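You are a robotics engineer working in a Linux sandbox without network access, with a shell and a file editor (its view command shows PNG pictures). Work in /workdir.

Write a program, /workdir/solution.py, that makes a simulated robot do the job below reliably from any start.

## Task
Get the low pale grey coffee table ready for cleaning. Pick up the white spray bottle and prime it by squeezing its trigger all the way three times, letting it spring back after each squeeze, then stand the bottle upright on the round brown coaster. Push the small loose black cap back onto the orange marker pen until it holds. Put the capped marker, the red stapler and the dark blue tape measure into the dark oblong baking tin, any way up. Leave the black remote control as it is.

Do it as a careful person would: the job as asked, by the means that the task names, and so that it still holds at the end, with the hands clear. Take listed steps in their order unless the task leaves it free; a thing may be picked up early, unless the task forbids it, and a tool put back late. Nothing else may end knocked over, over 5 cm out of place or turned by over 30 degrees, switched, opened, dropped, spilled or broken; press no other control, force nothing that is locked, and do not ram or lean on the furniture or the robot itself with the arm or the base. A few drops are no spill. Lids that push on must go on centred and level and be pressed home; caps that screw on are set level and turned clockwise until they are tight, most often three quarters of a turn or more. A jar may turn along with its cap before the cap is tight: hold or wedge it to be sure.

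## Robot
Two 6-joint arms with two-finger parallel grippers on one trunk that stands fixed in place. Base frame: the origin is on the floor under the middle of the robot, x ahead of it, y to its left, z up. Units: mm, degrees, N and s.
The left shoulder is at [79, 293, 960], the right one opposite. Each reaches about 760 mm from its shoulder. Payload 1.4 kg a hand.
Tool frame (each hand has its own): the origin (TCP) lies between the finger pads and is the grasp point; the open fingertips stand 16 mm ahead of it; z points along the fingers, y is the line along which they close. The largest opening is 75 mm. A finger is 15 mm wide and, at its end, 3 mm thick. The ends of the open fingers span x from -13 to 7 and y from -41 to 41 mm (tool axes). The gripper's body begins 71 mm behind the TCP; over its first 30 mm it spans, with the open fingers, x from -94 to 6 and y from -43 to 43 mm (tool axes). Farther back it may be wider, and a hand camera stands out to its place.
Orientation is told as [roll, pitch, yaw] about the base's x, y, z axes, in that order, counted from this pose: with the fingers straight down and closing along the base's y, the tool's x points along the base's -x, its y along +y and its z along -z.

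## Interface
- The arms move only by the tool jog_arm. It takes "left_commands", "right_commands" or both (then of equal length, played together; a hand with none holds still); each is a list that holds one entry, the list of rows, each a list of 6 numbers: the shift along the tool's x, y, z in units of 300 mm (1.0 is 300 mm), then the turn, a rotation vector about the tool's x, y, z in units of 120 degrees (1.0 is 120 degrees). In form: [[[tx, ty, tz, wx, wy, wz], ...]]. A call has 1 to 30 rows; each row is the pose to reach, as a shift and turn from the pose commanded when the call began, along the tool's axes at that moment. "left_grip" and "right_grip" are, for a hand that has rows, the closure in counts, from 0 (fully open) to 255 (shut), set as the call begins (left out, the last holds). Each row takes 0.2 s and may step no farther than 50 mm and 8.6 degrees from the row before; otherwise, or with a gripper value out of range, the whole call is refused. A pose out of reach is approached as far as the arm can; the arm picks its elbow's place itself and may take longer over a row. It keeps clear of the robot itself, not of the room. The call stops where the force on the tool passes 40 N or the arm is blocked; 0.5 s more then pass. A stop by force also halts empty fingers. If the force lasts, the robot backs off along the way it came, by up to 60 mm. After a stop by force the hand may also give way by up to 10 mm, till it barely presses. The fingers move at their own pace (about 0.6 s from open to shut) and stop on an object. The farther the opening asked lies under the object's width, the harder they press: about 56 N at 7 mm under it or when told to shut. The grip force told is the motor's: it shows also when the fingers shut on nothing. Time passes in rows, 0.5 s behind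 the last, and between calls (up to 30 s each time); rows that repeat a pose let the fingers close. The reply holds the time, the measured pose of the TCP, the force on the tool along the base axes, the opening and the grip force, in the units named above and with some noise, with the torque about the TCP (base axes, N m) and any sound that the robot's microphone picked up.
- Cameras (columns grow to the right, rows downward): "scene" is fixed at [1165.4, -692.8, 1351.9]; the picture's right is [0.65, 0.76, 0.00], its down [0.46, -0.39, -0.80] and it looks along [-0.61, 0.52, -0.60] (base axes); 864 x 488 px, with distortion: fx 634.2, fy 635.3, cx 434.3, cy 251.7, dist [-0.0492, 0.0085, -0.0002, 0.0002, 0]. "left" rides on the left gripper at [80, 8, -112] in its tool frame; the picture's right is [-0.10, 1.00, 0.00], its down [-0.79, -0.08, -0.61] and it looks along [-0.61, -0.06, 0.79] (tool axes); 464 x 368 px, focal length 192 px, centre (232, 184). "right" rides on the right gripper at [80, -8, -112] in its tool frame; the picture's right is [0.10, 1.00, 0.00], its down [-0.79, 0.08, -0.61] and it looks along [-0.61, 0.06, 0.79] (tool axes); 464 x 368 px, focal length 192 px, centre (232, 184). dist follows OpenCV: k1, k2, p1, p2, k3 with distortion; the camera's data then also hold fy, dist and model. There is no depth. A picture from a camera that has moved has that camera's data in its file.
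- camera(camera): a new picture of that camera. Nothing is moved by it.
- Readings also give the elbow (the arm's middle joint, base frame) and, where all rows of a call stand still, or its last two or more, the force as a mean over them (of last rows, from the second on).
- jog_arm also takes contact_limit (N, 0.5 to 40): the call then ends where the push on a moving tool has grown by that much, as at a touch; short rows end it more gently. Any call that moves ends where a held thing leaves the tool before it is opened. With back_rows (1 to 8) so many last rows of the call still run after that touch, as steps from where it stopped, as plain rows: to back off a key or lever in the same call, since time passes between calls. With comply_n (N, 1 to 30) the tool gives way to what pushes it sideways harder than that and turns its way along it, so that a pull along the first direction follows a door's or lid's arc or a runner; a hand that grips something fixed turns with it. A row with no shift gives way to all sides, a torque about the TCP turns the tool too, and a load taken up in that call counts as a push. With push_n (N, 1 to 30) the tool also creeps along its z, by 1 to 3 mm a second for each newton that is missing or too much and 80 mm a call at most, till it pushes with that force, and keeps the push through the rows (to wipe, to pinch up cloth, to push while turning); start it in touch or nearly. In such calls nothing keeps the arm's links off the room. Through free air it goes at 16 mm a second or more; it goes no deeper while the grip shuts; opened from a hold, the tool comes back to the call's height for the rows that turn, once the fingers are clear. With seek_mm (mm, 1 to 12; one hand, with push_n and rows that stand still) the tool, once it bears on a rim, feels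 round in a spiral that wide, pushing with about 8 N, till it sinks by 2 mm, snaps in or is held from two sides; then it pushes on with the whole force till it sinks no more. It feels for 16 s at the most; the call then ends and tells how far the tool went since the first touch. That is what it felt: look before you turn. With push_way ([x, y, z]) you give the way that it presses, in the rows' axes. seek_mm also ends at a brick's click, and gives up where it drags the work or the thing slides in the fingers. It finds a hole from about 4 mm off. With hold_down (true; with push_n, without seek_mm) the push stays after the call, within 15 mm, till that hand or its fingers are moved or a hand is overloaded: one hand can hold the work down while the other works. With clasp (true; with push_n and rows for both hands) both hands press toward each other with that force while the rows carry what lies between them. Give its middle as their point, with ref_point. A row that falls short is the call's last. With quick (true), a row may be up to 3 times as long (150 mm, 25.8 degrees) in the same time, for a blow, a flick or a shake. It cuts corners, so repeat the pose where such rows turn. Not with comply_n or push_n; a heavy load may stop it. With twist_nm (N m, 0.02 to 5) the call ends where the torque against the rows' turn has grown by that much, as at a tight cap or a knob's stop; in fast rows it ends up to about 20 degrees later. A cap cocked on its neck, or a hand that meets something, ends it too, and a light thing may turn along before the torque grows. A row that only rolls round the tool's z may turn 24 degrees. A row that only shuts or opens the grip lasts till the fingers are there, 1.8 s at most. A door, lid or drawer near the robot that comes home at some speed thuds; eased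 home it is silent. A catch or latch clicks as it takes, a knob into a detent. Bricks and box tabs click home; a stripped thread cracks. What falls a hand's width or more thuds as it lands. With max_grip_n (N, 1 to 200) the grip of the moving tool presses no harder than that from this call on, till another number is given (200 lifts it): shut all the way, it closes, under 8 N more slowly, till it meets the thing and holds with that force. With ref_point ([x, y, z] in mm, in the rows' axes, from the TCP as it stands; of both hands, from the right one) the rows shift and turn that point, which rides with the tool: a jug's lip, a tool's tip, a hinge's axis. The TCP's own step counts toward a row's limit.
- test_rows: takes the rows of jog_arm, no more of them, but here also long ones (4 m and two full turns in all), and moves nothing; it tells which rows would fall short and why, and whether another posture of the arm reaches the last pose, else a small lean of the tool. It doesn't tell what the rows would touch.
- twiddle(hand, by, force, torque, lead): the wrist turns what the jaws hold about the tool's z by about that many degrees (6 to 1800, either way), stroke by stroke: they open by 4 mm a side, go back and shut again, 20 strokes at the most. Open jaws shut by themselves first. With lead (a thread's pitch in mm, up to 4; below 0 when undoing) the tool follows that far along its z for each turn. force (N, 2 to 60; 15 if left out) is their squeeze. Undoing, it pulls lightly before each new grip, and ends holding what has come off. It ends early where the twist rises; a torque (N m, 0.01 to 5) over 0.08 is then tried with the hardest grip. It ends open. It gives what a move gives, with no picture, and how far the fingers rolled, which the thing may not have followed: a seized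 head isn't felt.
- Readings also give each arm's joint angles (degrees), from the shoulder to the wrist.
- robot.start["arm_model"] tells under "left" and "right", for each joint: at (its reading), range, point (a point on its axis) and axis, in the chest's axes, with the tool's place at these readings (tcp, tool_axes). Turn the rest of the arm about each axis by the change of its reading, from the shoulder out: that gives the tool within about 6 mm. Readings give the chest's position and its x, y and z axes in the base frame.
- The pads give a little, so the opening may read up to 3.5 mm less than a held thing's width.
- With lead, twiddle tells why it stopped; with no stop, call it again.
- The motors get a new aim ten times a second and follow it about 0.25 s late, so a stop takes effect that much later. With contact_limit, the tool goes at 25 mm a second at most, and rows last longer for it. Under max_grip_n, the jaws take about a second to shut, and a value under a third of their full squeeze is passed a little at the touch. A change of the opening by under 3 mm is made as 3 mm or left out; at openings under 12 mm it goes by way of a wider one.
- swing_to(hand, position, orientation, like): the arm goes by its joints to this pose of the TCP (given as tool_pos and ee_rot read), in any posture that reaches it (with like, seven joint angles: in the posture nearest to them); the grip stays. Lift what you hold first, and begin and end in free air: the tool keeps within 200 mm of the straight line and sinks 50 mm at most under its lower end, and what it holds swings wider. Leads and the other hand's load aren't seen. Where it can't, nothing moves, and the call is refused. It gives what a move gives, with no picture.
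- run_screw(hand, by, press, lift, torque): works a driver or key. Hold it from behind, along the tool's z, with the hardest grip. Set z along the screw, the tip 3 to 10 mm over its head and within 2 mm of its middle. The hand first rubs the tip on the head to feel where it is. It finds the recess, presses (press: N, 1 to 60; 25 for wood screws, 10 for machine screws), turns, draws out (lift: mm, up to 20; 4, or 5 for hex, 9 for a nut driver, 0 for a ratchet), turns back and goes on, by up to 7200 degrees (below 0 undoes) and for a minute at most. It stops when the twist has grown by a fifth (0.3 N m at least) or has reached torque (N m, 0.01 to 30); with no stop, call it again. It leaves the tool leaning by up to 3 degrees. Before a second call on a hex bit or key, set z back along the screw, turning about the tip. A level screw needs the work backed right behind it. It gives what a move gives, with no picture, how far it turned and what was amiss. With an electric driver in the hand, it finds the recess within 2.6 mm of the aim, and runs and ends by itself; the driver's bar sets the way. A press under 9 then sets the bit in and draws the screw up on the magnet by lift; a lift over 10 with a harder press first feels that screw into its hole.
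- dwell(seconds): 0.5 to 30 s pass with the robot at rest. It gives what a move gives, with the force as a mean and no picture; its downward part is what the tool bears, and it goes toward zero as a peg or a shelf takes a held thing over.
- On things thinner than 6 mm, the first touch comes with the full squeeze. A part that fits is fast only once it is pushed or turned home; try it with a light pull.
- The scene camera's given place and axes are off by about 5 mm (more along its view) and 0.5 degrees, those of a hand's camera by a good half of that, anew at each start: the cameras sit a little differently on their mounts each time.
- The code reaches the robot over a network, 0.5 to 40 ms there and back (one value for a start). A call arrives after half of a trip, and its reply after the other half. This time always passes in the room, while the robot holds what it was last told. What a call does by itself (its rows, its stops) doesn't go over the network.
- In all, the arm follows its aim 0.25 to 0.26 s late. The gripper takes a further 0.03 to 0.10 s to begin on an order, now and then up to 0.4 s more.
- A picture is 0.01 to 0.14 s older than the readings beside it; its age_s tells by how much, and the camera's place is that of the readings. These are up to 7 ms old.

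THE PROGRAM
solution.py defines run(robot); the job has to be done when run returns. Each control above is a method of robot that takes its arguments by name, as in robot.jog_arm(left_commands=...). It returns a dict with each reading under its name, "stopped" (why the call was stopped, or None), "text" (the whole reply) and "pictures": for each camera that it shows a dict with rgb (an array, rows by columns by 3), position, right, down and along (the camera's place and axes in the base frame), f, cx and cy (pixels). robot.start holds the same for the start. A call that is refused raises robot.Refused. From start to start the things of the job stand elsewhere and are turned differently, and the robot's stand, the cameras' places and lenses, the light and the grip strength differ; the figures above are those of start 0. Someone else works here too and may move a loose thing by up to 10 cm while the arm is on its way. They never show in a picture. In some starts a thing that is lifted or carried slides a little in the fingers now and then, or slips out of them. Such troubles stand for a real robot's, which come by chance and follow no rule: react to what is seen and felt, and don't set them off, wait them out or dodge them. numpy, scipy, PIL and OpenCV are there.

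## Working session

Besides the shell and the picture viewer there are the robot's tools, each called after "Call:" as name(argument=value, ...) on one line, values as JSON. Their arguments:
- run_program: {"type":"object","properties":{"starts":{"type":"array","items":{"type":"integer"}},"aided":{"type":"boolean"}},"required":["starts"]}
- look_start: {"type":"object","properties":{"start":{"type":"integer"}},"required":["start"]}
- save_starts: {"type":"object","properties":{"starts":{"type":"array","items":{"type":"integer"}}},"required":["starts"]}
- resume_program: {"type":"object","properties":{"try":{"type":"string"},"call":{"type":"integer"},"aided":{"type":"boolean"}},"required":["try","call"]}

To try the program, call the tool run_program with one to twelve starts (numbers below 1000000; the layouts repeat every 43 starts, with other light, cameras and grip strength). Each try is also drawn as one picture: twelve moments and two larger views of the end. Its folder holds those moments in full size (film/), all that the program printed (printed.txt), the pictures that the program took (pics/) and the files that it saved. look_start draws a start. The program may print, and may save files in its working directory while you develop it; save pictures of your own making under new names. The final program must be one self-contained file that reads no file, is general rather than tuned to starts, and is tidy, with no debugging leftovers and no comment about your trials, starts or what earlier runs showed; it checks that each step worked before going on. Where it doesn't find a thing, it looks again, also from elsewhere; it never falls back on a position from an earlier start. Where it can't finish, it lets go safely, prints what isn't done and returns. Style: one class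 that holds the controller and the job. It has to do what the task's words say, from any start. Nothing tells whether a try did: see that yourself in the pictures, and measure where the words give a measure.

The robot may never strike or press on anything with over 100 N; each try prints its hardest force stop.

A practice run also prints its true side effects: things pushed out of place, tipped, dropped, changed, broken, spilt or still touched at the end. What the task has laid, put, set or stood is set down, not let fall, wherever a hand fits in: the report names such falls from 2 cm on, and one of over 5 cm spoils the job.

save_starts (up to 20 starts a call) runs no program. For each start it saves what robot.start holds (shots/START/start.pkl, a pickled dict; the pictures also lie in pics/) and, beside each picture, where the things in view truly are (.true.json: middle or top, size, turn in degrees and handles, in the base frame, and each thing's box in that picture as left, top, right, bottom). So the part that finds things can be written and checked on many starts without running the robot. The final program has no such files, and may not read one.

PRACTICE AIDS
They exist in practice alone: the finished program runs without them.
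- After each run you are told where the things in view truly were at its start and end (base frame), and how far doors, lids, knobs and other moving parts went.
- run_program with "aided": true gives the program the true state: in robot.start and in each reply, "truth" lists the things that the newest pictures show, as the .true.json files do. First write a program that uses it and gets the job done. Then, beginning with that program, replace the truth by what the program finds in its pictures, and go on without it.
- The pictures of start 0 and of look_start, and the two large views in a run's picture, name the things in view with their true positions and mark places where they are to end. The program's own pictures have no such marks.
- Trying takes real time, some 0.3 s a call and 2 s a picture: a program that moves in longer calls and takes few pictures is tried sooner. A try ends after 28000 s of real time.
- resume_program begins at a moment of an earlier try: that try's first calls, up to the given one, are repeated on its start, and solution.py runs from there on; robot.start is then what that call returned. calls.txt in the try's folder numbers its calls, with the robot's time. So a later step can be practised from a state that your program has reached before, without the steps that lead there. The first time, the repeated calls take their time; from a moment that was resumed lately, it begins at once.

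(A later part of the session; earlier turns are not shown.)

View /workdir/v/c.png

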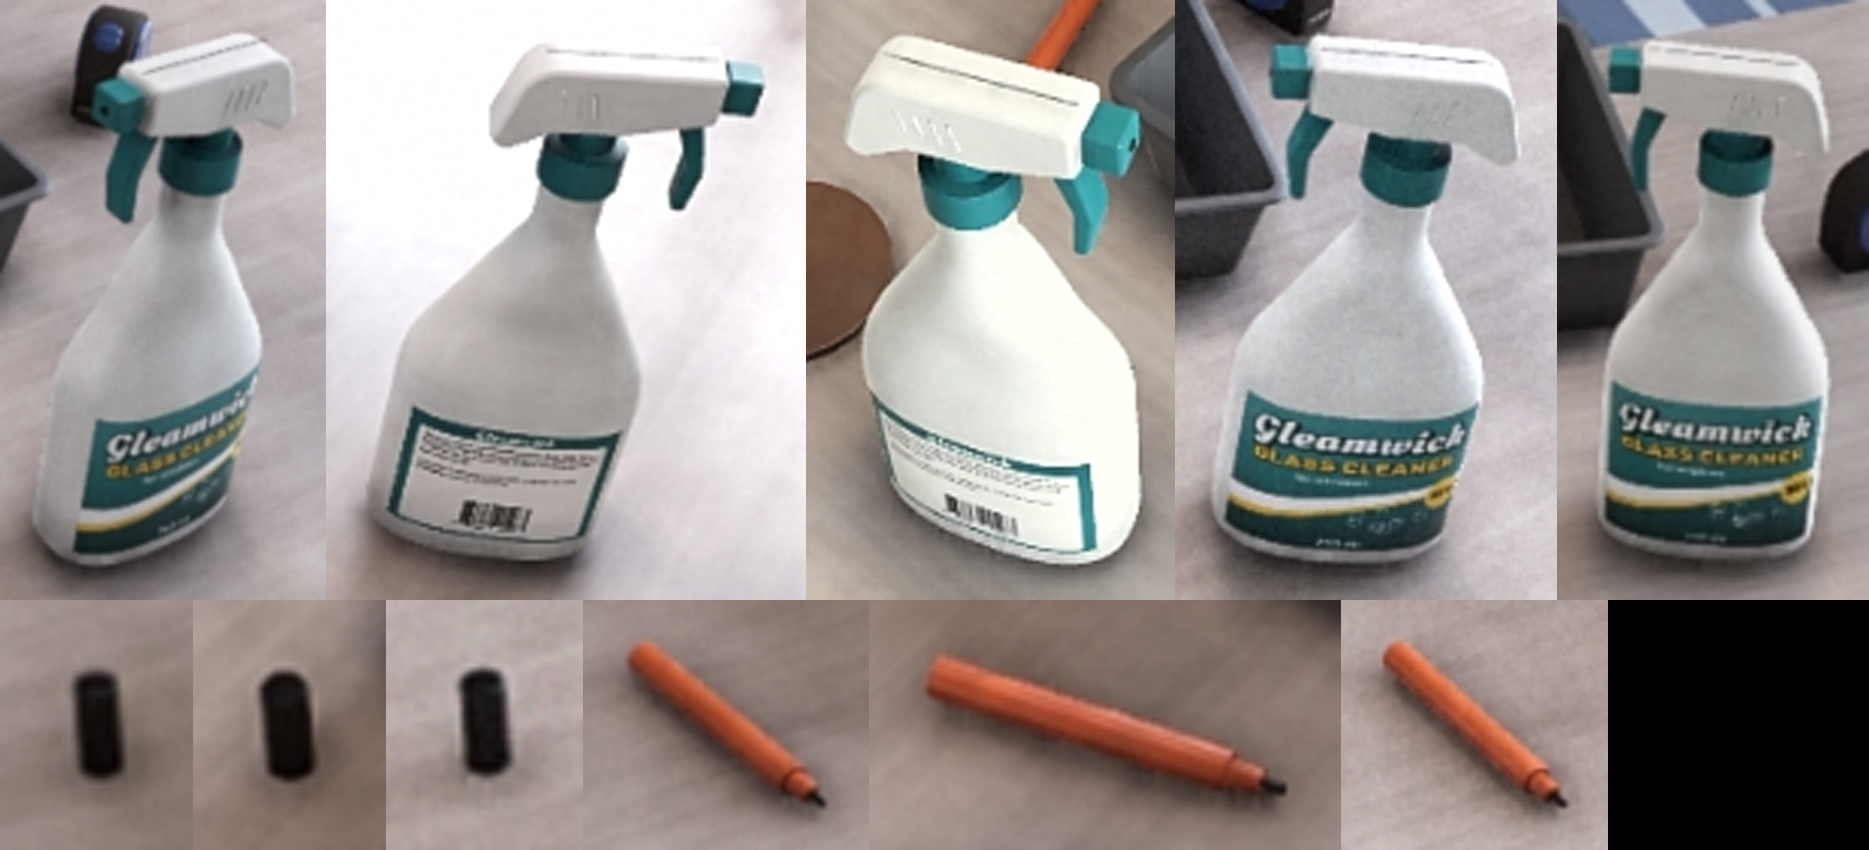

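View /workdir/v/h.png

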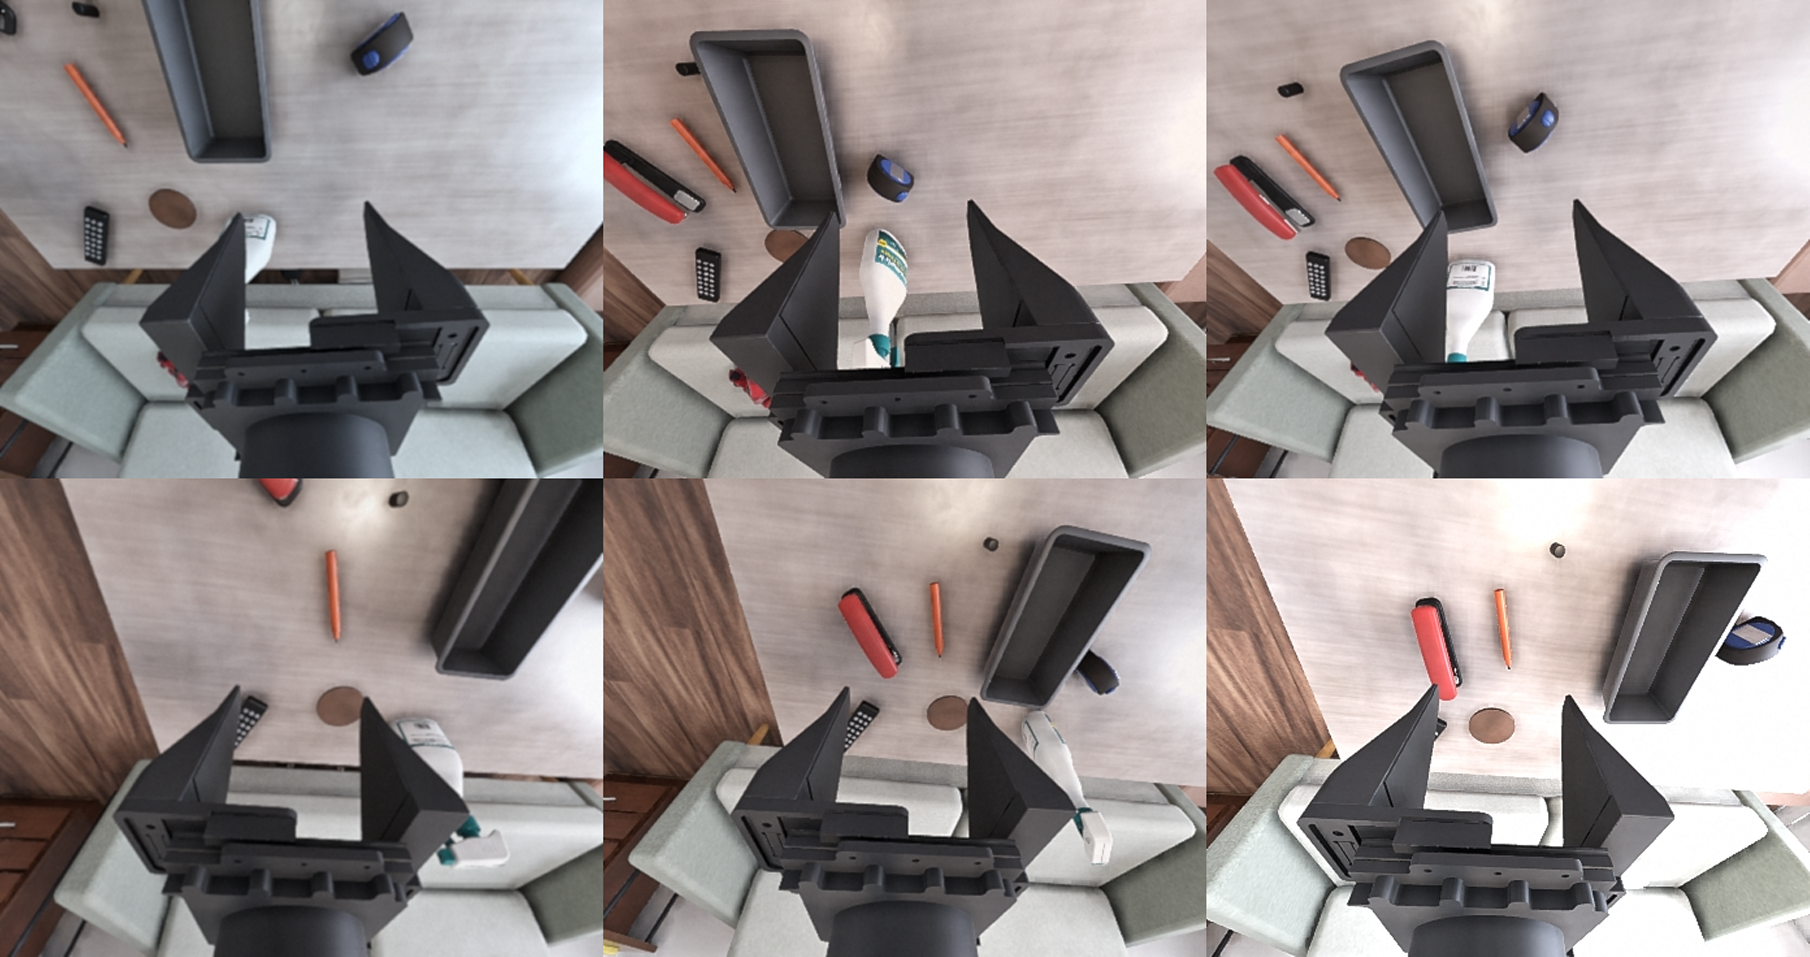

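```bash
cd /workdir; cat > kin0.py <<'E'
import pickle,numpy as np
from scipy.spatial.transform import Rotation as Ro
np.set_printoptions(precision=2,suppress=True,linewidth=160)
def fk(m,q):
    R=np.eye(3);t=np.zeros(3);P=[];A=[]
    for j in (0,1,3,4,5,6):
        a=np.array(m['axis'][j]);a=a/np.linalg.norm(a);p=np.array(m['point'][j])
        P.append(R@p+t);A.append(R@a)
        Rj=Ro.from_rotvec(a*np.radians(q[j]-m['at'][j])).as_matrix()
        t=R@(p-Rj@p)+t;R=R@Rj
    return R@np.array(m['tcp'])+t,R@np.array(m['tool_axes']).T,np.array(P),np.array(A)
for s in (0,5):
  d=pickle.load(open(f'shots/{s}/start.pkl','rb'))
  for h in ('left','right'):
    m=d['arm_model'][h]
    p,R,P,A=fk(m,[0,0,0,0,0,90,0])
    print(h,p,'\n',R,'\n',np.hstack([P,A]))
E
python3 kin0.py
```

```text
left [ 63.99 299.95 749.27] 
 [[ 1.  0. -0.]
 [-0.  1.  0.]
 [ 0. -0.  1.]] 
 [[ 60.   300.   -40.9    0.     0.    -1.  ]
 [ 80.03 300.03  -0.     0.     1.     0.  ]
 [ 80.03 299.97 264.01   0.     1.     0.  ]
 [ 20.03 299.94 508.99   0.     1.    -0.  ]
 [-19.46 299.95 583.03  -1.    -0.    -0.  ]
 [ 20.06 300.01 618.3    0.    -0.    -1.  ]]
right [  64.01 -299.95  749.26] 
 [[ 1.  0.  0.]
 [-0.  1.  0.]
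 [-0. -0.  1.]] 
 [[  60.   -300.    -40.9     0.      0.      1.  ]
 [  79.99 -299.95   -0.     -0.      1.      0.  ]
 [  79.98 -299.98  264.     -0.      1.      0.  ]
 [  20.   -299.99  508.98   -0.      1.      0.  ]
 [ -19.49 -300.03  582.97    1.      0.      0.  ]
 [  19.95 -299.99  618.28    0.      0.      1.  ]]
left [ 64.05 299.98 749.3 ] 
 [[ 1.  0. -0.]
 [-0.  1.  0.]
 [ 0. -0.  1.]] 
 [[ 60.   300.   -40.9    0.     0.    -1.  ]
 [ 79.99 299.96   0.    -0.     1.     0.  ]
 [ 79.99 300.02 264.02  -0.     1.     0.  ]
 [ 20.06 299.98 509.03  -0.     1.     0.  ]
 [-19.52 300.   583.02  -1.    -0.    -0.  ]
 [ 20.05 299.98 618.33   0.    -0.    -1.  ]]
right [  64.   -300.01  749.36] 
 [[ 1. -0.  0.]
 [ 0.  1.  0.]
 [-0. -0.  1.]] 
 [[  60.   -300.    -40.9     0.      0.      1.  ]
 [  80.04 -299.99    0.      0.      1.      0.  ]
 [  79.96 -299.94  263.99    0.      1.      0.  ]
 [  19.98 -299.99  509.07    0.      1.     -0.  ]
 [ -19.5  -299.94  583.01    1.     -0.      0.  ]
 [  20.01 -299.98  618.37    0.      0.      1.  ]]
```

```bash
cd /workdir; cat > solution.py <<'E'
import numpy as np, time, os, pickle
def run(robot):
    print(os.getcwd(), os.listdir('.'), os.path.exists('/workdir/kin0.py'))
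    def show(tag,f,**k):
        t=time.time(); r=f(**k); print('##',tag,round(time.time()-t,2),list(r['pictures']),[x for x in r if x not in robot.start]); print(r['text']); return r
    z=[0]*6
    show('up',robot.jog_arm,right_commands=[[[0,0,-i*10/300,0,0,0] for i in range(1,6)]])
    show('still',robot.jog_arm,right_commands=[[z,z,z]],right_grip=255)
    r=show('cam',robot.camera,camera='right')
    print({k:v for k,v in r['pictures']['right'].items() if k!='rgb'})
    show('test',robot.test_rows,right_commands=[[[0,0,1,0,0,0],[-1.5,0,1,0,0,0]]])
    show('swing',robot.swing_to,hand='right',position=[380,-250,600],orientation=[0,0,0])
    show('touch',robot.jog_arm,right_commands=[[[0,0,i*10/300,0,0,0] for i in range(1,17)]],contact_limit=8)
    show('dwell',robot.dwell,seconds=1)
    show('up',robot.jog_arm,right_commands=[[[0,0,-i*10/300,0,0,0] for i in range(1,6)]])
E
```

```text
(no output)
```

Call:
run_program(starts=[0], aided=true)

```text
start 0: the program ran to its end; ended at 14 s after 8 calls; force stops 0; side effects: none; picture: runs/003_start0/film.png
truly, at the start (base frame, mm): spray bottle middle [669.0, 140.0, 587.0], turned -7.0 degrees; spray bottle trigger middle [632.0, 145.0, 677.0], turned to -0.0 degrees (shut 0.0, open 20.0); coaster middle [640.0, 18.0, 455.0], turned -101.0 degrees; marker pen middle [437.0, -119.0, 459.0], turned 107.0 degrees; loaf tin middle [430.0, 41.0, 487.0], turned 0.0 degrees; stapler middle [357.0, -350.0, 468.0], turned 6.0 degrees; tape measure middle [286.0, 206.0, 485.0], turned -143.0 degrees; stapler arm middle [358.0, -350.0, 493.0], turned to -0.0 degrees (shut 0.0, open 9.0); marker cap middle [320.0, -68.0, 467.0], turned 0.0 degrees; remote control middle [695.0, -268.0, 461.0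], turned 60.0 degrees; coffee table middle [505.0, 182.0, 225.0], turned 0.0 degrees
truly, at the end (base frame, mm): spray bottle middle [669.0, 140.0, 587.0], turned -7.0 degrees; spray bottle trigger middle [632.0, 145.0, 677.0], turned to -0.0 degrees (shut 0.0, open 20.0); coaster middle [640.0, 18.0, 455.0], turned -101.0 degrees; marker pen middle [437.0, -120.0, 459.0], turned 105.0 degrees; loaf tin middle [430.0, 41.0, 487.0], turned 0.0 degrees; stapler middle [357.0, -350.0, 468.0], turned 6.0 degrees; tape measure middle [286.0, 206.0, 485.0], turned -143.0 degrees; stapler arm middle [358.0, -350.0, 493.0], turned to -0.0 degrees (shut 0.0, open 9.0); marker cap middle [320.0, -68.0, 467.0], turned 0.0 degrees; remote control middle [695.0, -268.0, 461.0], turned 60.0 degrees; coffee table middle [505.0, 182.0, 225.0], turned 0.0 degrees
truly, parts that move: spray bottle trigger turns from 0 (shut) to 20 (open) degrees: -0 at the start, -0 to -0 on the way, -0 at the end; stapler arm turns from 0 (shut) to 9 (open) degrees: -0 at the start, -0 to -0 on the way, -0 at the end
tool's z of", 'stopped in row 15 (right hand)']
t: 10.7
left_tool_pos: [357.0, 173.2, 789.3]
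left_ee_rot: [-0.7, -0.6, 0.2]
left_wrist_force: [0.6, -0.2, -0.2]
left_moment: [-0.01, 0.0, -0.02]
left_width: 74.9
left_grip_force: 0.0
left_joint angles: [20.2, 32.1, 0.0, 109.2, 37.9, 89.6, 20.3]
left_elbow: [210.9, 245.0, 1184.0]
right_tool_pos: [383.5, -249.0, 467.1]
right_ee_rot: [-0.2, -0.1, -0.1]
right_wrist_force: [1.5, 0.0, -0.5]
right_moment: [0.01, -0.05, -0.01]
right_width: 0.0
right_grip_force: 42.7
right_joint angles: [8.0, 93.5, 0.0, 80.0, 6.5, 90.2, 8.1]
right_elbow: [340.9, -261.0, 944.1]
right joints allow a turn about the tool's z of: [110.0, -130.0]
chest position: [0.1, 0.1, 959.9]
chest axes: [[1.0, 0.0, 0.0], [0.0, 1.0, 0.0], [0.0, 0.0, 1.0]]
stopped in row 15 (right hand): the force on the tool changed by as much as was asked; the commanded pose now lies on the row's line, as far along as the tool got
## dwell 3.93 [] ['left_mean force', 'right_mean force']
t: 12.3
left_tool_pos: [357.0, 173.2, 789.3]
left_ee_rot: [-0.7, -0.6, 0.2]
left_wrist_force: [0.1, 0.1, 0.3]
left_mean force: [-0.01, 0.0, -0.03]
left_moment: [-0.01, -0.02, 0.01]
left_width: 74.9
left_grip_force: 0.2
left_joint angles: [20.2, 32.1, 0.0, 109.1, 37.9, 89.6, 20.3]
left_elbow: [210.9, 245.0, 1184.0]
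right_tool_pos: [383.5, -249.0, 467.1]
right_ee_rot: [-0.2, -0.1, -0.1]
right_wrist_force: [1.2, 0.2, -1.5]
right_mean force: [2.18, 0.48, -1.23]
right_moment: [-0.04, 0.04, 0.0]
right_width: 0.0
right_grip_force: 43.7
right_joint angles: [8.0, 93.5, 0.0, 80.0, 6.4, 90.2, 8.1]
right_elbow: [340.9, -261.0, 944.1]
chest position: [0.1, 0.1, 959.9]
chest axes: [[1.0, 0.0, 0.0], [0.0, 1.0, 0.0], [0.0, 0.0, 1.0]]
## up 2.8 [] ["right joints allow a turn about the tool's z of"]
t: 13.8
left_tool_pos: [357.0, 173.2, 789.3]
left_ee_rot: [-0.7, -0.6, 0.2]
left_wrist_force: [1.0, 0.3, 1.3]
left_moment: [-0.04, -0.02, -0.02]
left_width: 74.9
left_grip_force: 0.0
left_joint angles: [20.2, 32.1, 0.0, 109.1, 37.9, 89.6, 20.3]
left_elbow: [210.9, 245.0, 1184.0]
right_tool_pos: [377.8, -249.9, 512.3]
right_ee_rot: [-0.2, 0.2, -0.1]
right_wrist_force: [2.9, 0.1, -5.4]
right_moment: [0.0, -0.03, 0.03]
right_width: 0.0
right_grip_force: 43.2
right_joint angles: [8.0, 83.4, 0.0, 90.8, 6.0, 90.2, 8.1]
right_elbow: [340.0, -261.1, 990.1]
right joints allow a turn about the tool's z of: [110.0, -130.0]
chest position: [0.1, 0.1, 959.9]
chest axes: [[1.0, 0.0, 0.0], [0.0, 1.0, 0.0], [0.0, 0.0, 1.0]]
```

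```bash
cd /workdir; ls -R runs/003_start0 | head -40; cat runs/003_start0/calls.txt; grep -v '^left_\|^chest' runs/003_start0/printed.txt | head -110
```

```text
runs/003_start0:
calls.txt
film
film.png
pics
printed.txt
solution.py

runs/003_start0/film:
00_0s.png
01_0s.png
02_0s.png
03_11s.png
04_11s.png
05_11s.png
06_11s.png
07_11s.png
08_11s.png
09_14s.png
10_14s.png
11_14s.png

runs/003_start0/pics:
000_left.json
000_left.png
000_right.json
000_right.png
000_scene.json
000_scene.png
003_right.json
003_right.png
1 1.6 s jog_arm
2 3.3 s jog_arm
3 3.3 s camera
4 3.4 s test_rows
5 4.3 s swing_to
6 10.7 s jog_arm
7 12.3 s dwell
8 13.8 s jog_arm
/workdir/runs/003_start0 ['.link', 'solution.py', 'printed.txt', 'pics'] True
## up 2.37 [] ["right joints allow a turn about the tool's z of"]
t: 1.6
right_tool_pos: [440.7, -228.4, 772.9]
right_ee_rot: [-0.4, 0.8, 0.1]
right_wrist_force: [-3.5, -1.5, -1.4]
right_moment: [0.01, -0.06, 0.07]
right_width: 74.9
right_grip_force: 0.1
right_joint angles: [9.7, 47.8, 0.0, 85.6, 47.5, 90.2, 9.6]
right_elbow: [272.0, -264.0, 1137.1]
right joints allow a turn about the tool's z of: [110.0, -130.0]
## still 2.46 [] ['left_mean force', 'right_mean force', "right joints allow a turn about the tool's z of"]
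t: 3.3
right_tool_pos: [441.9, -228.7, 774.8]
right_ee_rot: [-0.3, 0.8, 0.0]
right_wrist_force: [0.0, -0.6, -0.6]
right_mean force: [-0.95, -0.12, -1.53]
right_moment: [0.06, -0.06, 0.01]
right_width: 0.0
right_grip_force: 42.8
right_joint angles: [9.6, 47.7, 0.0, 85.2, 47.9, 90.2, 9.6]
right_elbow: [271.9, -264.1, 1138.1]
right joints allow a turn about the tool's z of: [110.0, -130.0]
## cam 0.46 ['right'] ['taken']
taken
{'position': array([ 363.6, -235.7,  888. ]), 'right': array([-0.0987,  0.9951, -0.0049]), 'down': array([0.7966, 0.0819, 0.5989]), 'along': array([ 0.5964,  0.0553, -0.8008]), 'f': 191.5, 'cx': 232.0, 'cy': 184.0, 'age_s': 0.095}
## test 0.18 [] ['right hand would fall short']
right hand would fall short: row 2 (row 2: joint 2 at its end (1 is at the shoulder); short by 406.0 mm and 0.0 degrees; no clear posture reaches the last pose from here)
## swing 1.31 [] []
t: 4.3
right_tool_pos: [373.4, -249.5, 596.5]
right_ee_rot: [-0.4, 1.1, -0.1]
right_wrist_force: [-0.1, 0.6, -0.2]
right_moment: [-0.01, 0.09, -0.03]
right_width: 0.0
right_grip_force: 42.7
right_joint angles: [8.1, 66.4, 0.0, 103.0, 11.7, 90.2, 8.2]
right_elbow: [319.0, -263.0, 1065.9]
## touch 9.93 [] ["right joints allow a turn about the tool's z of", 'stopped in row 15 (right hand)']
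t: 10.7
right_tool_pos: [383.5, -249.0, 467.1]
right_ee_rot: [-0.2, -0.1, -0.1]
right_wrist_force: [1.5, 0.0, -0.5]
right_moment: [0.01, -0.05, -0.01]
right_width: 0.0
right_grip_force: 42.7
right_joint angles: [8.0, 93.5, 0.0, 80.0, 6.5, 90.2, 8.1]
right_elbow: [340.9, -261.0, 944.1]
right joints allow a turn about the tool's z of: [110.0, -130.0]
stopped in row 15 (right hand): the force on the tool changed by as much as was asked; the commanded pose now lies on the row's line, as far along as the tool got
## dwell 3.93 [] ['left_mean force', 'right_mean force']
t: 12.3
right_tool_pos: [383.5, -249.0, 467.1]
right_ee_rot: [-0.2, -0.1, -0.1]
right_wrist_force: [1.2, 0.2, -1.5]
right_mean force: [2.18, 0.48, -1.23]
right_moment: [-0.04, 0.04, 0.0]
right_width: 0.0
right_grip_force: 43.7
right_joint angles: [8.0, 93.5, 0.0, 80.0, 6.4, 90.2, 8.1]
right_elbow: [340.9, -261.0, 944.1]
## up 2.8 [] ["right joints allow a turn about the tool's z of"]
t: 13.8
right_tool_pos: [377.8, -249.9, 512.3]
right_ee_rot: [-0.2, 0.2, -0.1]
right_wrist_force: [2.9, 0.1, -5.4]
right_moment: [0.0, -0.03, 0.03]
right_width: 0.0
right_grip_force: 43.2
right_joint angles: [8.0, 83.4, 0.0, 90.8, 6.0, 90.2, 8.1]
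right_elbow: [340.0, -261.1, 990.1]
right joints allow a turn about the tool's z of: [110.0, -130.0]
```

View /workdir/runs/003_start0/film.png

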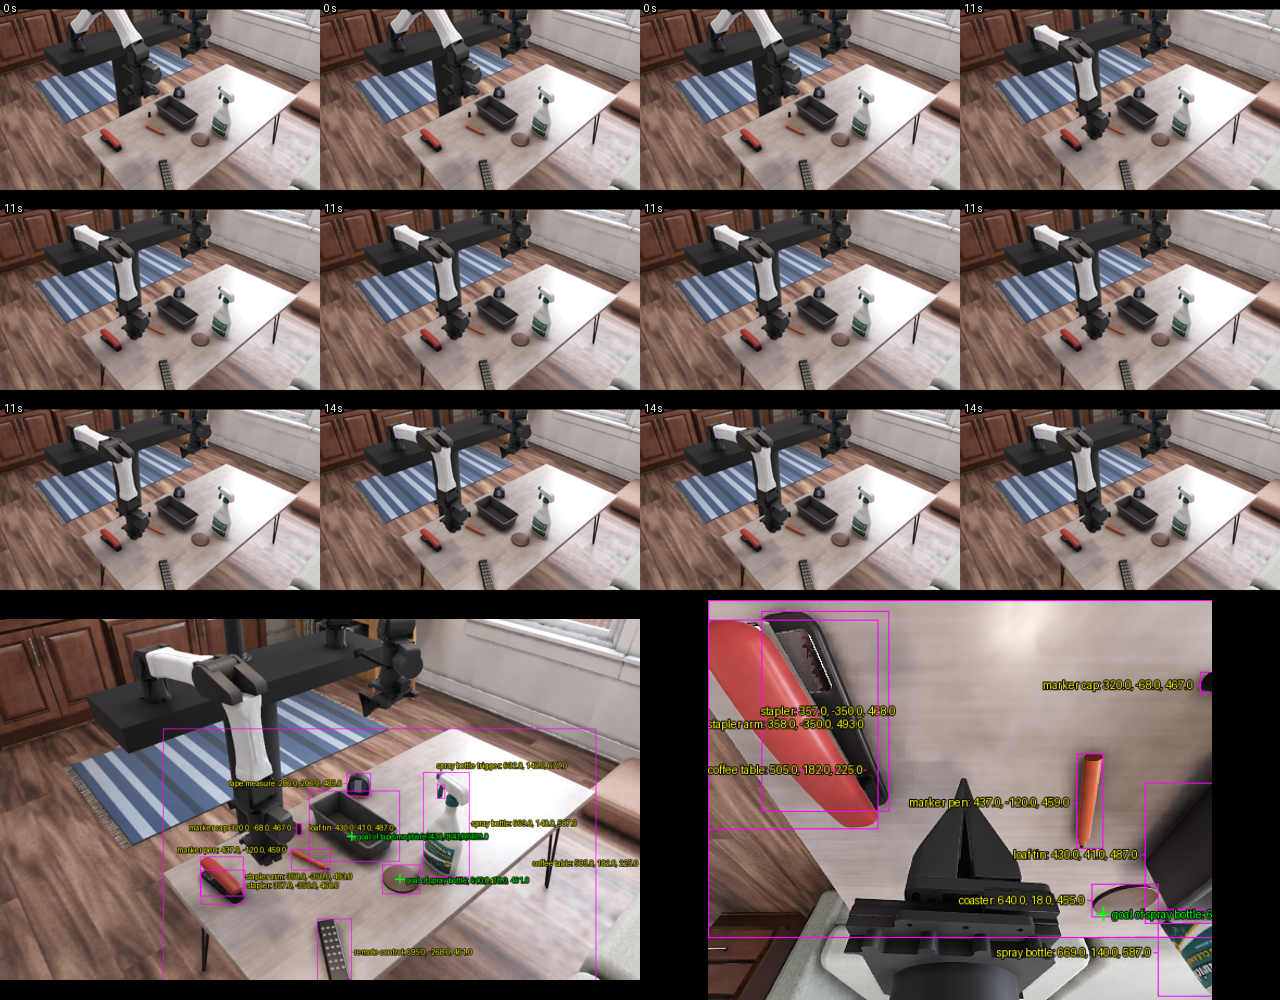

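```bash
cd /workdir; cat > calib0.py <<'E'
import pickle,json,numpy as np
from scipy.spatial.transform import Rotation as Ro
from scipy.optimize import least_squares
np.set_printoptions(precision=1,suppress=True,linewidth=160)
def shape(t):
    c=np.array(t['centre']);n=t['name'];a=np.linspace(0,2*np.pi,40)
    if n in('coaster','marker cap'):
        r=t['size'][0]/2;h=t['size'][2]/2
        return np.vstack([np.c_[r*np.cos(a),r*np.sin(a),0*a+s*h] for s in(-1,1)])+c
    if n=='marker pen':
        y=np.radians(t['yaw']-90);u=np.array([np.cos(y),np.sin(y),0]);v=np.array([-u[1],u[0],0]);w=np.array([0,0,1.])
        return np.vstack([c+u*s+r*(np.outer(np.cos(a),v)+np.outer(np.sin(a),w)) for s,r in((-62,7),(42,7),(62,1.5))])
    if n=='remote control':
        R=Ro.from_euler('z',t['yaw'],degrees=True).as_matrix()
        return np.vstack([np.c_[sx*17+5*np.cos(a),sy*80+5*np.sin(a),0*a+sz*8] for sx in(-1,1) for sy in(-1,1) for sz in(-1,1)])@R.T+c
    if n=='loaf tin':
        R=Ro.from_euler('z',t['yaw'],degrees=True).as_matrix()
        top=np.vstack([np.c_[sx*110+15*np.cos(a),sy*50+15*np.sin(a),0*a+34] for sx in(-1,1) for sy in(-1,1)])
        bot=np.vstack([np.c_[sx*100+8*np.cos(a),sy*40+8*np.sin(a),0*a-35] for sx in(-1,1) for sy in(-1,1)])
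        return np.vstack([top,bot])@R.T+c
for s in range(14):
  d=pickle.load(open(f'shots/{s}/start.pkl','rb'))
  for h in('left','right'):
    P=d['pictures'][h];T=json.load(open(f'shots/{s}/pics/000_{h}.true.json'))['things']
    obs=[(shape(t),np.array(t['box'],float)) for t in T if shape(t) is not None and min(t['box'])>0 and t['box'][2]<463]
    if len(obs)<3: continue
    R=np.c_[P['right'],P['down'],P['along']]
    def res(x):
        Rr=Ro.from_rotvec(np.radians(x[:3])).as_matrix()@R;o=[]
        for X,b in obs:
            c=(X-P['position']-x[3:])@Rr;u=c[:,:2]/c[:,2:]*P['f']+[P['cx'],P['cy']]
            o+=list(np.r_[u.min(0),u.max(0)]-b)
        return np.r_[o,x[3:]/30]
    r=least_squares(res,np.zeros(6))
    print(s,h,len(obs),r.x,round(r.fun.std(),2), d[h+'_joint angles'])
E
python3 calib0.py
```

```text
0 left 5 [ 2.2  1.5 -2.2  7.2 -1.9 -4.6] 2.96 [20.2, 32.1, 0.0, 109.2, 37.9, 89.6, 20.3]
0 right 3 [ 1.  -0.9 -5.9 -9.2  0.8 -5.4] 0.53 [9.6, 53.1, 0.0, 86.9, 39.9, 90.2, 9.6]
1 left 4 [-2.9  1.   3.6  0.5  4.   4. ] 0.46 [8.8, 47.7, 0.0, 84.8, 47.3, 90.3, 8.8]
1 right 4 [ -3.4  -6.1  -2.  -41.4  31.4 -12.7] 3.02 [19.1, 53.8, 0.0, 85.1, 41.1, 89.6, 19.1]
2 left 5 [ 0.3  0.7  1.4  8.2 -1.8  0.2] 1.11 [-11.2, 34.3, 0.0, 119.4, 25.6, 89.6, -11.7]
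2 right 5 [ -3.8  -3.1  -1.4 -16.8  15.7   3.8] 1.99 [42.9, 47.4, 0.0, 86.4, 46.1, 89.6, 42.6]
3 left 4 [-0.4 -0.6  0.8 -0.1 -1.9 -0.1] 0.38 [28.9, 45.0, 0.0, 92.1, 42.6, 90.4, 28.6]Traceback (most recent call last):
  File "/workdir/calib0.py", line 25, in <module>
    obs=[(shape(t),np.array(t['box'],float)) for t in T if shape(t) is not None and min(t['box'])>0 and t['box'][2]<463]
                                                                                        ~^^^^^^^
KeyError: 'box'
```

```bash
cd /workdir; cat > lib0.py <<'E'
import numpy as np, pickle
from scipy.spatial.transform import Rotation as Ro
np.set_printoptions(precision=2,suppress=True,linewidth=170)
SIDE={'left':1,'right':-1}
R0=np.diag([-1.,1,-1])
def rot(ax,deg):
    return Ro.from_rotvec(np.radians(deg)*np.asarray(ax,float)).as_matrix()
def pose(p,R=np.eye(3)):
    T=np.eye(4);T[:3,:3]=R;T[:3,3]=p;return T
def inv(T): return pose(-T[:3,:3].T@T[:3,3],T[:3,:3].T)
X,Y,Z=np.eye(3)
# joints in a side-free convention: yaw(+z), 3 pitches(+y), wrist(+x), roll(+z)
def to_q(h,j):
    s=-SIDE[h];return np.array([s*j[0],j[1],j[3],j[4],s*(j[5]-90),s*j[6]])
def limits(h):
    lo=np.array([-148 if h=='right' else -173,-88,2,-88,-88,-118.]);hi=np.array([173 if h=='right' else 148,118,175,88,88,118.]);return lo,hi
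LINKS=[((0,0,0),Z),((20,0,0),Y),((0,0,264),Y),((-60,0,245),Y),((0,0,74),X),((0,0,0),Z)]
def frames(h,q):
    T=pose((60,300*SIDE[h],960));F=[]
    for (o,a),v in zip(LINKS,q):
        T=T@pose(o,rot(a,v));F.append(T)
    return F+[T@pose((44,0,166.3))]
def fk(h,q): return frames(h,q)[-1]
def ik(h,T):
    R=T[:3,:3];W=T[:3,3]-R@[44,0,166.3]-[60,300*SIDE[h],960]
    q1=np.degrees(np.arctan2(W[1],W[0]));Rp=rot(Z,-q1)@R;z=Rp[:,2]
    q5=np.degrees(np.arcsin(np.clip(-z[1],-1,1)));th=np.degrees(np.arctan2(z[0],z[2]))
    M=(rot(Y,th)@rot(X,q5)).T@Rp;q6=np.degrees(np.arctan2(M[1,0],M[0,0]))
    a=np.hypot(W[0],W[1])-20-74*np.sin(np.radians(th));b=W[2]-74*np.cos(np.radians(th))
    L1,L2=264,np.hypot(60,245);c=(a*a+b*b-L1*L1-L2*L2)/(2*L1*L2)
    if abs(c)>1: return None
    e=np.arccos(c);q2=np.degrees(np.arctan2(a,b)-np.arctan2(L2*np.sin(e),L1+L2*np.cos(e)));q3=np.degrees(e+np.arctan2(60,245))
    q=np.array([q1,q2,q3,(th-q2-q3+180)%360-180,q5,q6]);lo,hi=limits(h)
    return q if np.all(q>=lo)and np.all(q<=hi) else None
def read_pose(r,h): return pose(r[h+'_tool_pos'],Ro.from_euler('xyz',r[h+'_ee_rot'],degrees=True).as_matrix()@R0)
def rpy(T): return list(Ro.from_matrix(T[:3,:3]@R0).as_euler('xyz',degrees=True))
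def row(A,B):
    D=inv(A)@B;return list(D[:3,3]/300)+list(np.degrees(Ro.from_matrix(D[:3,:3]).as_rotvec())/120)
def dist(A,B):
    r=np.array(row(A,B));return np.linalg.norm(r[:3])*300,np.linalg.norm(r[3:])*120
def lerp(A,B,n):
    r=np.array(row(A,B));return [A@pose(r[:3]*300*k/n,Ro.from_rotvec(np.radians(r[3:]*120*k/n)).as_matrix()) for k in range(1,n+1)]
def aim(p,yaw,tilt,roll=0): return pose(p,rot(Z,yaw)@rot(Y,180-tilt)@rot(Z,roll))
class Bot:
    def __init__(s,robot):
        s.robot=robot;s.r=robot.start;s.cmd={h:read_pose(s.r,h) for h in SIDE};s.log=[]
    def rec(s,tag,r):
        s.r=r;s.log.append((tag,{k:v for k,v in r.items()},{h:s.cmd[h].copy() for h in SIDE}));return r
    def swing(s,h,T):
        r=s.robot.swing_to(hand=h,position=list(map(float,T[:3,3])),orientation=rpy(T));s.cmd[h]=T;return s.rec('swing',r)
    def play(s,h,Ts,grip=None,tag='jog',**k):
        for i in range(0,len(Ts),30):
            c=Ts[i:i+30];kw={h+'_commands':[[row(s.cmd[h],T) for T in c]]}
            if grip is not None: kw[h+'_grip']=grip
            r=s.robot.jog_arm(**kw,**k);s.cmd[h]=c[-1];s.rec(tag,r)
            if r['stopped']: print('STOP',r['stopped']);break
        return r
    def line(s,h,T,v=35,**k):
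        d,a=dist(s.cmd[h],T);return s.play(h,lerp(s.cmd[h],T,max(1,int(np.ceil(max(d/v,a/8))))),**k)
    def joint(s,h,q,**k):
        q0=ik(h,s.cmd[h])
        for n in range(1,200):
            Ts=[s.cmd[h]]+[fk(h,q0+(q-q0)*i/n) for i in range(1,n+1)]
            if all(d<45 and a<8.3 for d,a in map(dist,Ts,Ts[1:])):break
        return s.play(h,Ts[1:],**k)
    def q(s,h): return to_q(h,s.r[h+'_joint angles'])
    def cam(s,c,tag='cam'):
        r=s.robot.camera(camera=c);s.log.append((tag,{**s.r,**r},{h:s.cmd[h].copy() for h in SIDE}));return r['pictures'][c]
    def save(s): pickle.dump(s.log,open('log.pkl','wb'))
if __name__=='__main__':
    d=pickle.load(open('shots/0/start.pkl','rb'))
    for h in SIDE:
        T=read_pose(d,h);q=to_q(h,d[h+'_joint angles']);print(q,ik(h,T),dist(T,fk(h,q)))
E
python3 lib0.py
cat > solution.py <<'E'
import sys; sys.path.insert(0,'/workdir')
from lib0 import *
def run(robot):
    b=Bot(robot);h='right'
    T=aim((420,-200,680),20,30);b.swing(h,T);q0=ik(h,T)
    def p(tag): print(tag,'cmd-q0',ik(h,b.cmd[h])-q0,'read-q0',ik(h,read_pose(b.r,h))-q0,'F',b.r[h+'_wrist_force'],b.r[h+'_moment'],b.r['t'])
    p('swing')
    for v in list(np.arange(.5,3.1,.5))+list(np.arange(2.5,-3.1,-.5))+list(np.arange(-2.5,.1,.5)):
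        b.joint(h,q0+v);p('ramp')
    b.rec('dw',robot.dwell(seconds=3));p('dwell')
    for amp in (3,2):
      for sgn in (1,-1):
        b.joint(h,q0+5*sgn);p('away')
        Ts=[fk(h,q0+amp*(1-k/10)*(-1)**k*np.array([1,1,-1,1,1,1])) for k in range(11)]
        b.joint(h,ik(h,Ts[0]));
        Ts=[Ts[0]]+[x for A,B in zip(Ts,Ts[1:]) for x in lerp(A,B,2)]
        b.play(h,Ts);p('dither')
    b.save()
E
```

```text
[-20.2  32.1 109.2  37.9   0.4 -20.3] [-20.23  32.11 109.16  37.92   0.45 -20.33] (np.float64(0.37566355880355956), np.float64(0.04869252696551921))
[ 9.6 53.1 86.9 39.9  0.2  9.6] [ 9.63 53.05 86.91 39.88  0.23  9.53] (np.float64(0.3924665495130067), np.float64(0.12244092550913054))
```

Call:
run_program(starts=[0,1])

```text
start 0: the program ran to its end; ended at 51 s after 38 calls; force stops 0; side effects: none; picture: runs/004_start0/film.png
truly, at the start (base frame, mm): spray bottle middle [669.0, 140.0, 587.0], turned -7.0 degrees; spray bottle trigger middle [632.0, 145.0, 677.0], turned to -0.0 degrees (shut 0.0, open 20.0); coaster middle [640.0, 18.0, 455.0], turned -101.0 degrees; marker pen middle [437.0, -119.0, 459.0], turned 107.0 degrees; loaf tin middle [430.0, 41.0, 487.0], turned 0.0 degrees; stapler middle [357.0, -350.0, 468.0], turned 6.0 degrees; tape measure middle [286.0, 206.0, 485.0], turned -143.0 degrees; stapler arm middle [358.0, -350.0, 493.0], turned to -0.0 degrees (shut 0.0, open 9.0); marker cap middle [320.0, -68.0, 467.0], turned 0.0 degrees; remote control middle [695.0, -268.0, 461.0], turned 60.0 degrees; coffee table middle [505.0, 182.0, 225.0], turned 0.0 degrees
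truly, at the end (base frame, mm): spray bottle middle [669.0, 140.0, 587.0], turned -7.0 degrees; spray bottle trigger middle [632.0, 145.0, 677.0], turned to -0.0 degrees (shut 0.0, open 20.0); coaster middle [640.0, 18.0, 455.0], turned -101.0 degrees; marker pen middle [437.0, -119.0, 459.0], turned 107.0 degrees; loaf tin middle [430.0, 41.0, 487.0], turned 0.0 degrees; stapler middle [357.0, -350.0, 468.0], turned 6.0 degrees; tape measure middle [286.0, 206.0, 485.0], turned -143.0 degrees; stapler arm middle [358.0, -350.0, 493.0], turned to -0.0 degrees (shut 0.0, open 9.0); marker cap middle [320.0, -68.0, 467.0], turned 0.0 degrees; remote control middle [695.0, -268.0, 461.0], turned 60.0 degrees; coffee table middle [505.0, 182.0, 225.0], turned 0.0 degrees
truly, parts that move: spray bottle trigger turns from 0 (shut) to 20 (open) degrees: -0 at the start, -0 to -0 on the way, -0 at the end; stapler arm turns from 0 (shut) to 9 (open) degrees: -0 at the start, -0 to -0 on the way, -0 at the end
 ] F [0.0, 1.0, -0.6] [-0.06, 0.11, -0.1] 11.7
ramp cmd-q0 [-1.5 -1.5 -1.5 -1.5 -1.5 -1.5] read-q0 [-1.47 -0.81 -1.42 -0.87 -1.3  -1.17] F [-0.8, 0.5, -2.9] [-0.01, -0.03, -0.04] 12.4
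ramp cmd-q0 [-2. -2. -2. -2. -2. -2.] read-q0 [-1.95 -1.32 -1.69 -1.74 -1.85 -1.62] F [-1.5, 0.7, -0.1] [0.0, -0.03, -0.1] 13.2
ramp cmd-q0 [-2.5 -2.5 -2.5 -2.5 -2.5 -2.5] read-q0 [-2.35 -1.94 -2.46 -1.94 -2.15 -2.23] F [1.8, 2.4, -4.8] [-0.01, 0.0, -0.03] 13.9
ramp cmd-q0 [-3. -3. -3. -3. -3. -3.] read-q0 [-2.77 -2.38 -2.82 -2.3  -2.65 -2.86] F [-0.3, 0.8, -3.8] [-0.02, 0.02, -0.04] 14.7
ramp cmd-q0 [-2.5 -2.5 -2.5 -2.5 -2.5 -2.5] read-q0 [-2.47 -2.29 -2.76 -2.25 -2.5  -2.72] F [1.8, -0.6, 0.4] [0.0, 0.01, 0.06] 15.4
ramp cmd-q0 [-2. -2. -2. -2. -2. -2.] read-q0 [-2.3  -2.31 -2.26 -2.06 -2.31 -2.25] F [0.1, 0.1, 0.6] [-0.01, -0.03, 0.05] 16.1
ramp cmd-q0 [-1.5 -1.5 -1.5 -1.5 -1.5 -1.5] read-q0 [-1.74 -1.97 -1.68 -2.02 -1.79 -1.63] F [-0.3, 0.3, 0.3] [0.04, -0.06, 0.02] 16.9
ramp cmd-q0 [-1. -1. -1. -1. -1. -1.] read-q0 [-1.2  -1.43 -1.11 -1.6  -1.01 -1.13] F [-1.3, -2.3, 3.8] [-0.02, -0.06, 0.08] 17.6
ramp cmd-q0 [-0.5 -0.5 -0.5 -0.5 -0.5 -0.5] read-q0 [-0.83 -0.99 -0.83 -0.81 -0.97 -0.91] F [-1.0, -0.9, 4.2] [0.01, 0.02, 0.07] 18.4
ramp cmd-q0 [-0.  0.  0.  0. -0. -0.] read-q0 [-0.27 -0.41 -0.08 -0.28 -0.4  -0.37] F [-1.0, -1.2, 0.4] [0.04, -0.07, 0.0] 19.1
dwell cmd-q0 [-0.  0.  0.  0. -0. -0.] read-q0 [-0.29 -0.37 -0.01 -0.4  -0.41 -0.39] F [-1.0, -0.5, 2.1] [0.0, -0.03, 0.03] 22.6
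away cmd-q0 [5. 5. 5. 5. 5. 5.] read-q0 [4.58 4.65 4.83 4.52 4.57 4.5 ] F [1.6, -1.9, 4.3] [0.03, 0.0, 0.06] 23.8
dither cmd-q0 [-0. -0.  0.  0. -0. -0.] read-q0 [-0.09  0.21 -0.11  0.01 -0.14 -0.08] F [-1.3, 0.0, -0.4] [0.0, -0.01, -0.01] 29.6
away cmd-q0 [-5. -5. -5. -5. -5. -5.] read-q0 [-4.77 -4.24 -4.78 -4.61 -4.8  -4.81] F [-0.2, 0.6, -2.0] [-0.05, 0.13, -0.1] 30.8
dither cmd-q0 [-0. -0.  0.  0. -0. -0.] read-q0 [-0.02  0.26 -0.14 -0.12  0.09 -0.02] F [0.3, 0.1, -1.0] [-0.02, 0.0, -0.02] 36.7
away cmd-q0 [5. 5. 5. 5. 5. 5.] read-q0 [4.86 4.7  5.01 4.4  4.74 4.77] F [0.3, -2.5, 3.8] [0.09, 0.0, 0.09] 38.0
dither cmd-q0 [ 0. -0.  0.  0.  0.  0.] read-q0 [-0.11  0.22 -0.1   0.18  0.07  0.06] F [0.6, -0.4, 0.0] [-0.06, 0.09, -0.02] 43.9
away cmd-q0 [-5. -5. -5. -5. -5. -5.] read-q0 [-4.8  -3.97 -5.09 -4.5  -4.58 -4.91] F [1.5, 0.9, -2.1] [-0.01, 0.09, -0.06] 45.0
dither cmd-q0 [ 0. -0.  0.  0.  0.  0.] read-q0 [-0.04  0.14  0.06 -0.29 -0.03 -0.03] F [-0.2, 1.2, -0.2] [-0.02, 0.0, -0.01] 50.9

start 1: the program ran to its end; ended at 51 s after 38 calls; force stops 0; side effects: none; picture: runs/004_start1/film.png
truly, at the start (base frame, mm): spray bottle middle [663.0, 106.0, 587.0], turned 90.0 degrees; spray bottle trigger middle [663.0, 70.0, 677.0], turned to -0.0 degrees (shut 0.0, open 20.0); coaster middle [625.0, -50.0, 455.0], turned 42.0 degrees; marker pen middle [435.0, -101.0, 459.0], turned 107.0 degrees; loaf tin middle [379.0, 117.0, 487.0], turned 179.0 degrees; stapler middle [281.0, -224.0, 468.0], turned -130.0 degrees; tape measure middle [367.0, 331.0, 485.0], turned -54.0 degrees; stapler arm middle [280.0, -225.0, 493.0], turned to -0.0 degrees (shut 0.0, open 9.0); marker cap middle [318.0, -50.0, 467.0], turned 0.0 degrees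; coffee table middle [503.0, 200.0, 225.0], turned 0.0 degrees; remote control middle [693.0, -250.0, 461.0], turned 60.0 degrees
truly, at the end (base frame, mm): spray bottle middle [663.0, 106.0, 587.0], turned 90.0 degrees; spray bottle trigger middle [663.0, 70.0, 677.0], turned to -0.0 degrees (shut 0.0, open 20.0); coaster middle [625.0, -50.0, 455.0], turned 42.0 degrees; marker pen middle [435.0, -101.0, 459.0], turned 107.0 degrees; loaf tin middle [379.0, 117.0, 487.0], turned 179.0 degrees; stapler middle [281.0, -224.0, 468.0], turned -130.0 degrees; tape measure middle [367.0, 331.0, 485.0], turned -54.0 degrees; stapler arm middle [280.0, -225.0, 493.0], turned to -0.0 degrees (shut 0.0, open 9.0); marker cap middle [318.0, -50.0, 467.0], turned 0.0 degrees; coffee table middle [503.0, 200.0, 225.0], turned 0.0 degrees; remote control middle [693.0, -250.0, 461.0], turned 60.0 degrees
truly, parts that move: spray bottle trigger turns from 0 (shut) to 20 (open) degrees: -0 at the start, -0 to -0 on the way, -0 at the end; stapler arm turns from 0 (shut) to 9 (open) degrees: -0 at the start, -0 to -0 on the way, -0 at the end
-0.5  -0.62] F [-1.1, -0.2, -3.5] [0.0, -0.07, 0.0] 11.8
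ramp cmd-q0 [-1.5 -1.5 -1.5 -1.5 -1.5 -1.5] read-q0 [-1.43 -0.75 -1.15 -1.39 -1.4  -1.29] F [-1.0, 0.8, -2.8] [0.01, -0.03, -0.03] 12.5
ramp cmd-q0 [-2. -2. -2. -2. -2. -2.] read-q0 [-1.63 -1.34 -1.65 -1.61 -1.49 -1.87] F [1.0, -0.5, -3.8] [-0.02, 0.02, 0.01] 13.3
ramp cmd-q0 [-2.5 -2.5 -2.5 -2.5 -2.5 -2.5] read-q0 [-2.18 -1.79 -2.18 -2.28 -2.02 -1.94] F [-1.3, 0.7, -2.6] [-0.02, -0.03, -0.03] 14.0
ramp cmd-q0 [-3. -3. -3. -3. -3. -3.] read-q0 [-2.6  -2.09 -2.83 -2.4  -2.48 -2.82] F [-0.3, 0.2, -2.1] [-0.01, 0.03, -0.03] 14.7
ramp cmd-q0 [-2.5 -2.5 -2.5 -2.5 -2.5 -2.5] read-q0 [-2.57 -2.05 -2.78 -2.56 -2.67 -2.79] F [2.6, 1.7, -1.5] [-0.03, 0.04, -0.02] 15.5
ramp cmd-q0 [-2. -2. -2. -2. -2. -2.] read-q0 [-2.22 -2.16 -2.6  -1.89 -2.11 -2.1 ] F [0.5, -1.6, 1.4] [0.0, 0.01, 0.06] 16.2
ramp cmd-q0 [-1.5 -1.5 -1.5 -1.5 -1.5 -1.5] read-q0 [-1.78 -1.94 -1.74 -1.64 -2.12 -2.01] F [0.7, 0.0, 1.3] [0.03, 0.01, 0.02] 16.9
ramp cmd-q0 [-1. -1. -1. -1. -1. -1.] read-q0 [-1.25 -1.46 -1.04 -1.58 -1.55 -1.34] F [-0.8, -1.0, 2.6] [0.04, 0.01, 0.09] 17.7
ramp cmd-q0 [-0.5 -0.5 -0.5 -0.5 -0.5 -0.5] read-q0 [-0.61 -1.11 -0.69 -0.55 -0.72 -0.74] F [1.0, -0.4, 2.2] [0.0, 0.07, 0.04] 18.4
ramp cmd-q0 [-0.  0.  0.  0. -0. -0.] read-q0 [-0.29 -0.46 -0.2  -0.22 -0.32 -0.21] F [1.1, -0.1, 2.3] [0.02, 0.01, 0.05] 19.1
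dwell cmd-q0 [-0.  0.  0.  0. -0. -0.] read-q0 [-0.26 -0.44 -0.14 -0.3  -0.3  -0.19] F [0.4, 0.0, 2.3] [0.0, 0.02, 0.01] 22.7
away cmd-q0 [5. 5. 5. 5. 5. 5.] read-q0 [5.04 3.98 5.18 4.87 4.72 5.04] F [2.2, -1.1, 2.0] [0.02, 0.02, 0.06] 23.8
dither cmd-q0 [-0. -0.  0.  0. -0. -0.] read-q0 [-0.07  0.29 -0.2  -0.08 -0.18 -0.15] F [0.3, 0.0, -0.2] [-0.01, 0.0, 0.0] 29.7
away cmd-q0 [-5. -5. -5. -5. -5. -5.] read-q0 [-4.67 -4.12 -4.66 -4.89 -4.5  -4.8 ] F [-0.9, 0.5, -3.3] [0.0, -0.06, -0.12] 30.8
dither cmd-q0 [-0. -0.  0.  0. -0. -0.] read-q0 [ 0.09  0.32 -0.13  0.03 -0.14 -0.11] F [-2.1, 0.0, 1.4] [-0.03, 0.01, 0.04] 36.7
away cmd-q0 [5. 5. 5. 5. 5. 5.] read-q0 [4.63 4.67 4.73 4.61 4.48 4.54] F [0.5, -0.1, 2.7] [0.02, 0.02, 0.05] 37.8
dither cmd-q0 [ 0. -0.  0.  0.  0.  0.] read-q0 [-0.07  0.13 -0.21  0.07  0.17  0.11] F [0.5, 0.2, -0.3] [-0.01, 0.0, -0.05] 43.7
away cmd-q0 [-5. -5. -5. -5. -5. -5.] read-q0 [-4.93 -4.07 -4.5  -5.17 -4.73 -4.9 ] F [1.0, 1.3, -1.9] [-0.06, 0.06, 0.01] 44.9
dither cmd-q0 [ 0. -0.  0.  0.  0.  0.] read-q0 [-0.02  0.16  0.01 -0.06 -0.05  0.06] F [-0.8, -0.8, -0.4] [0.0, 0.03, 0.02] 50.8
```

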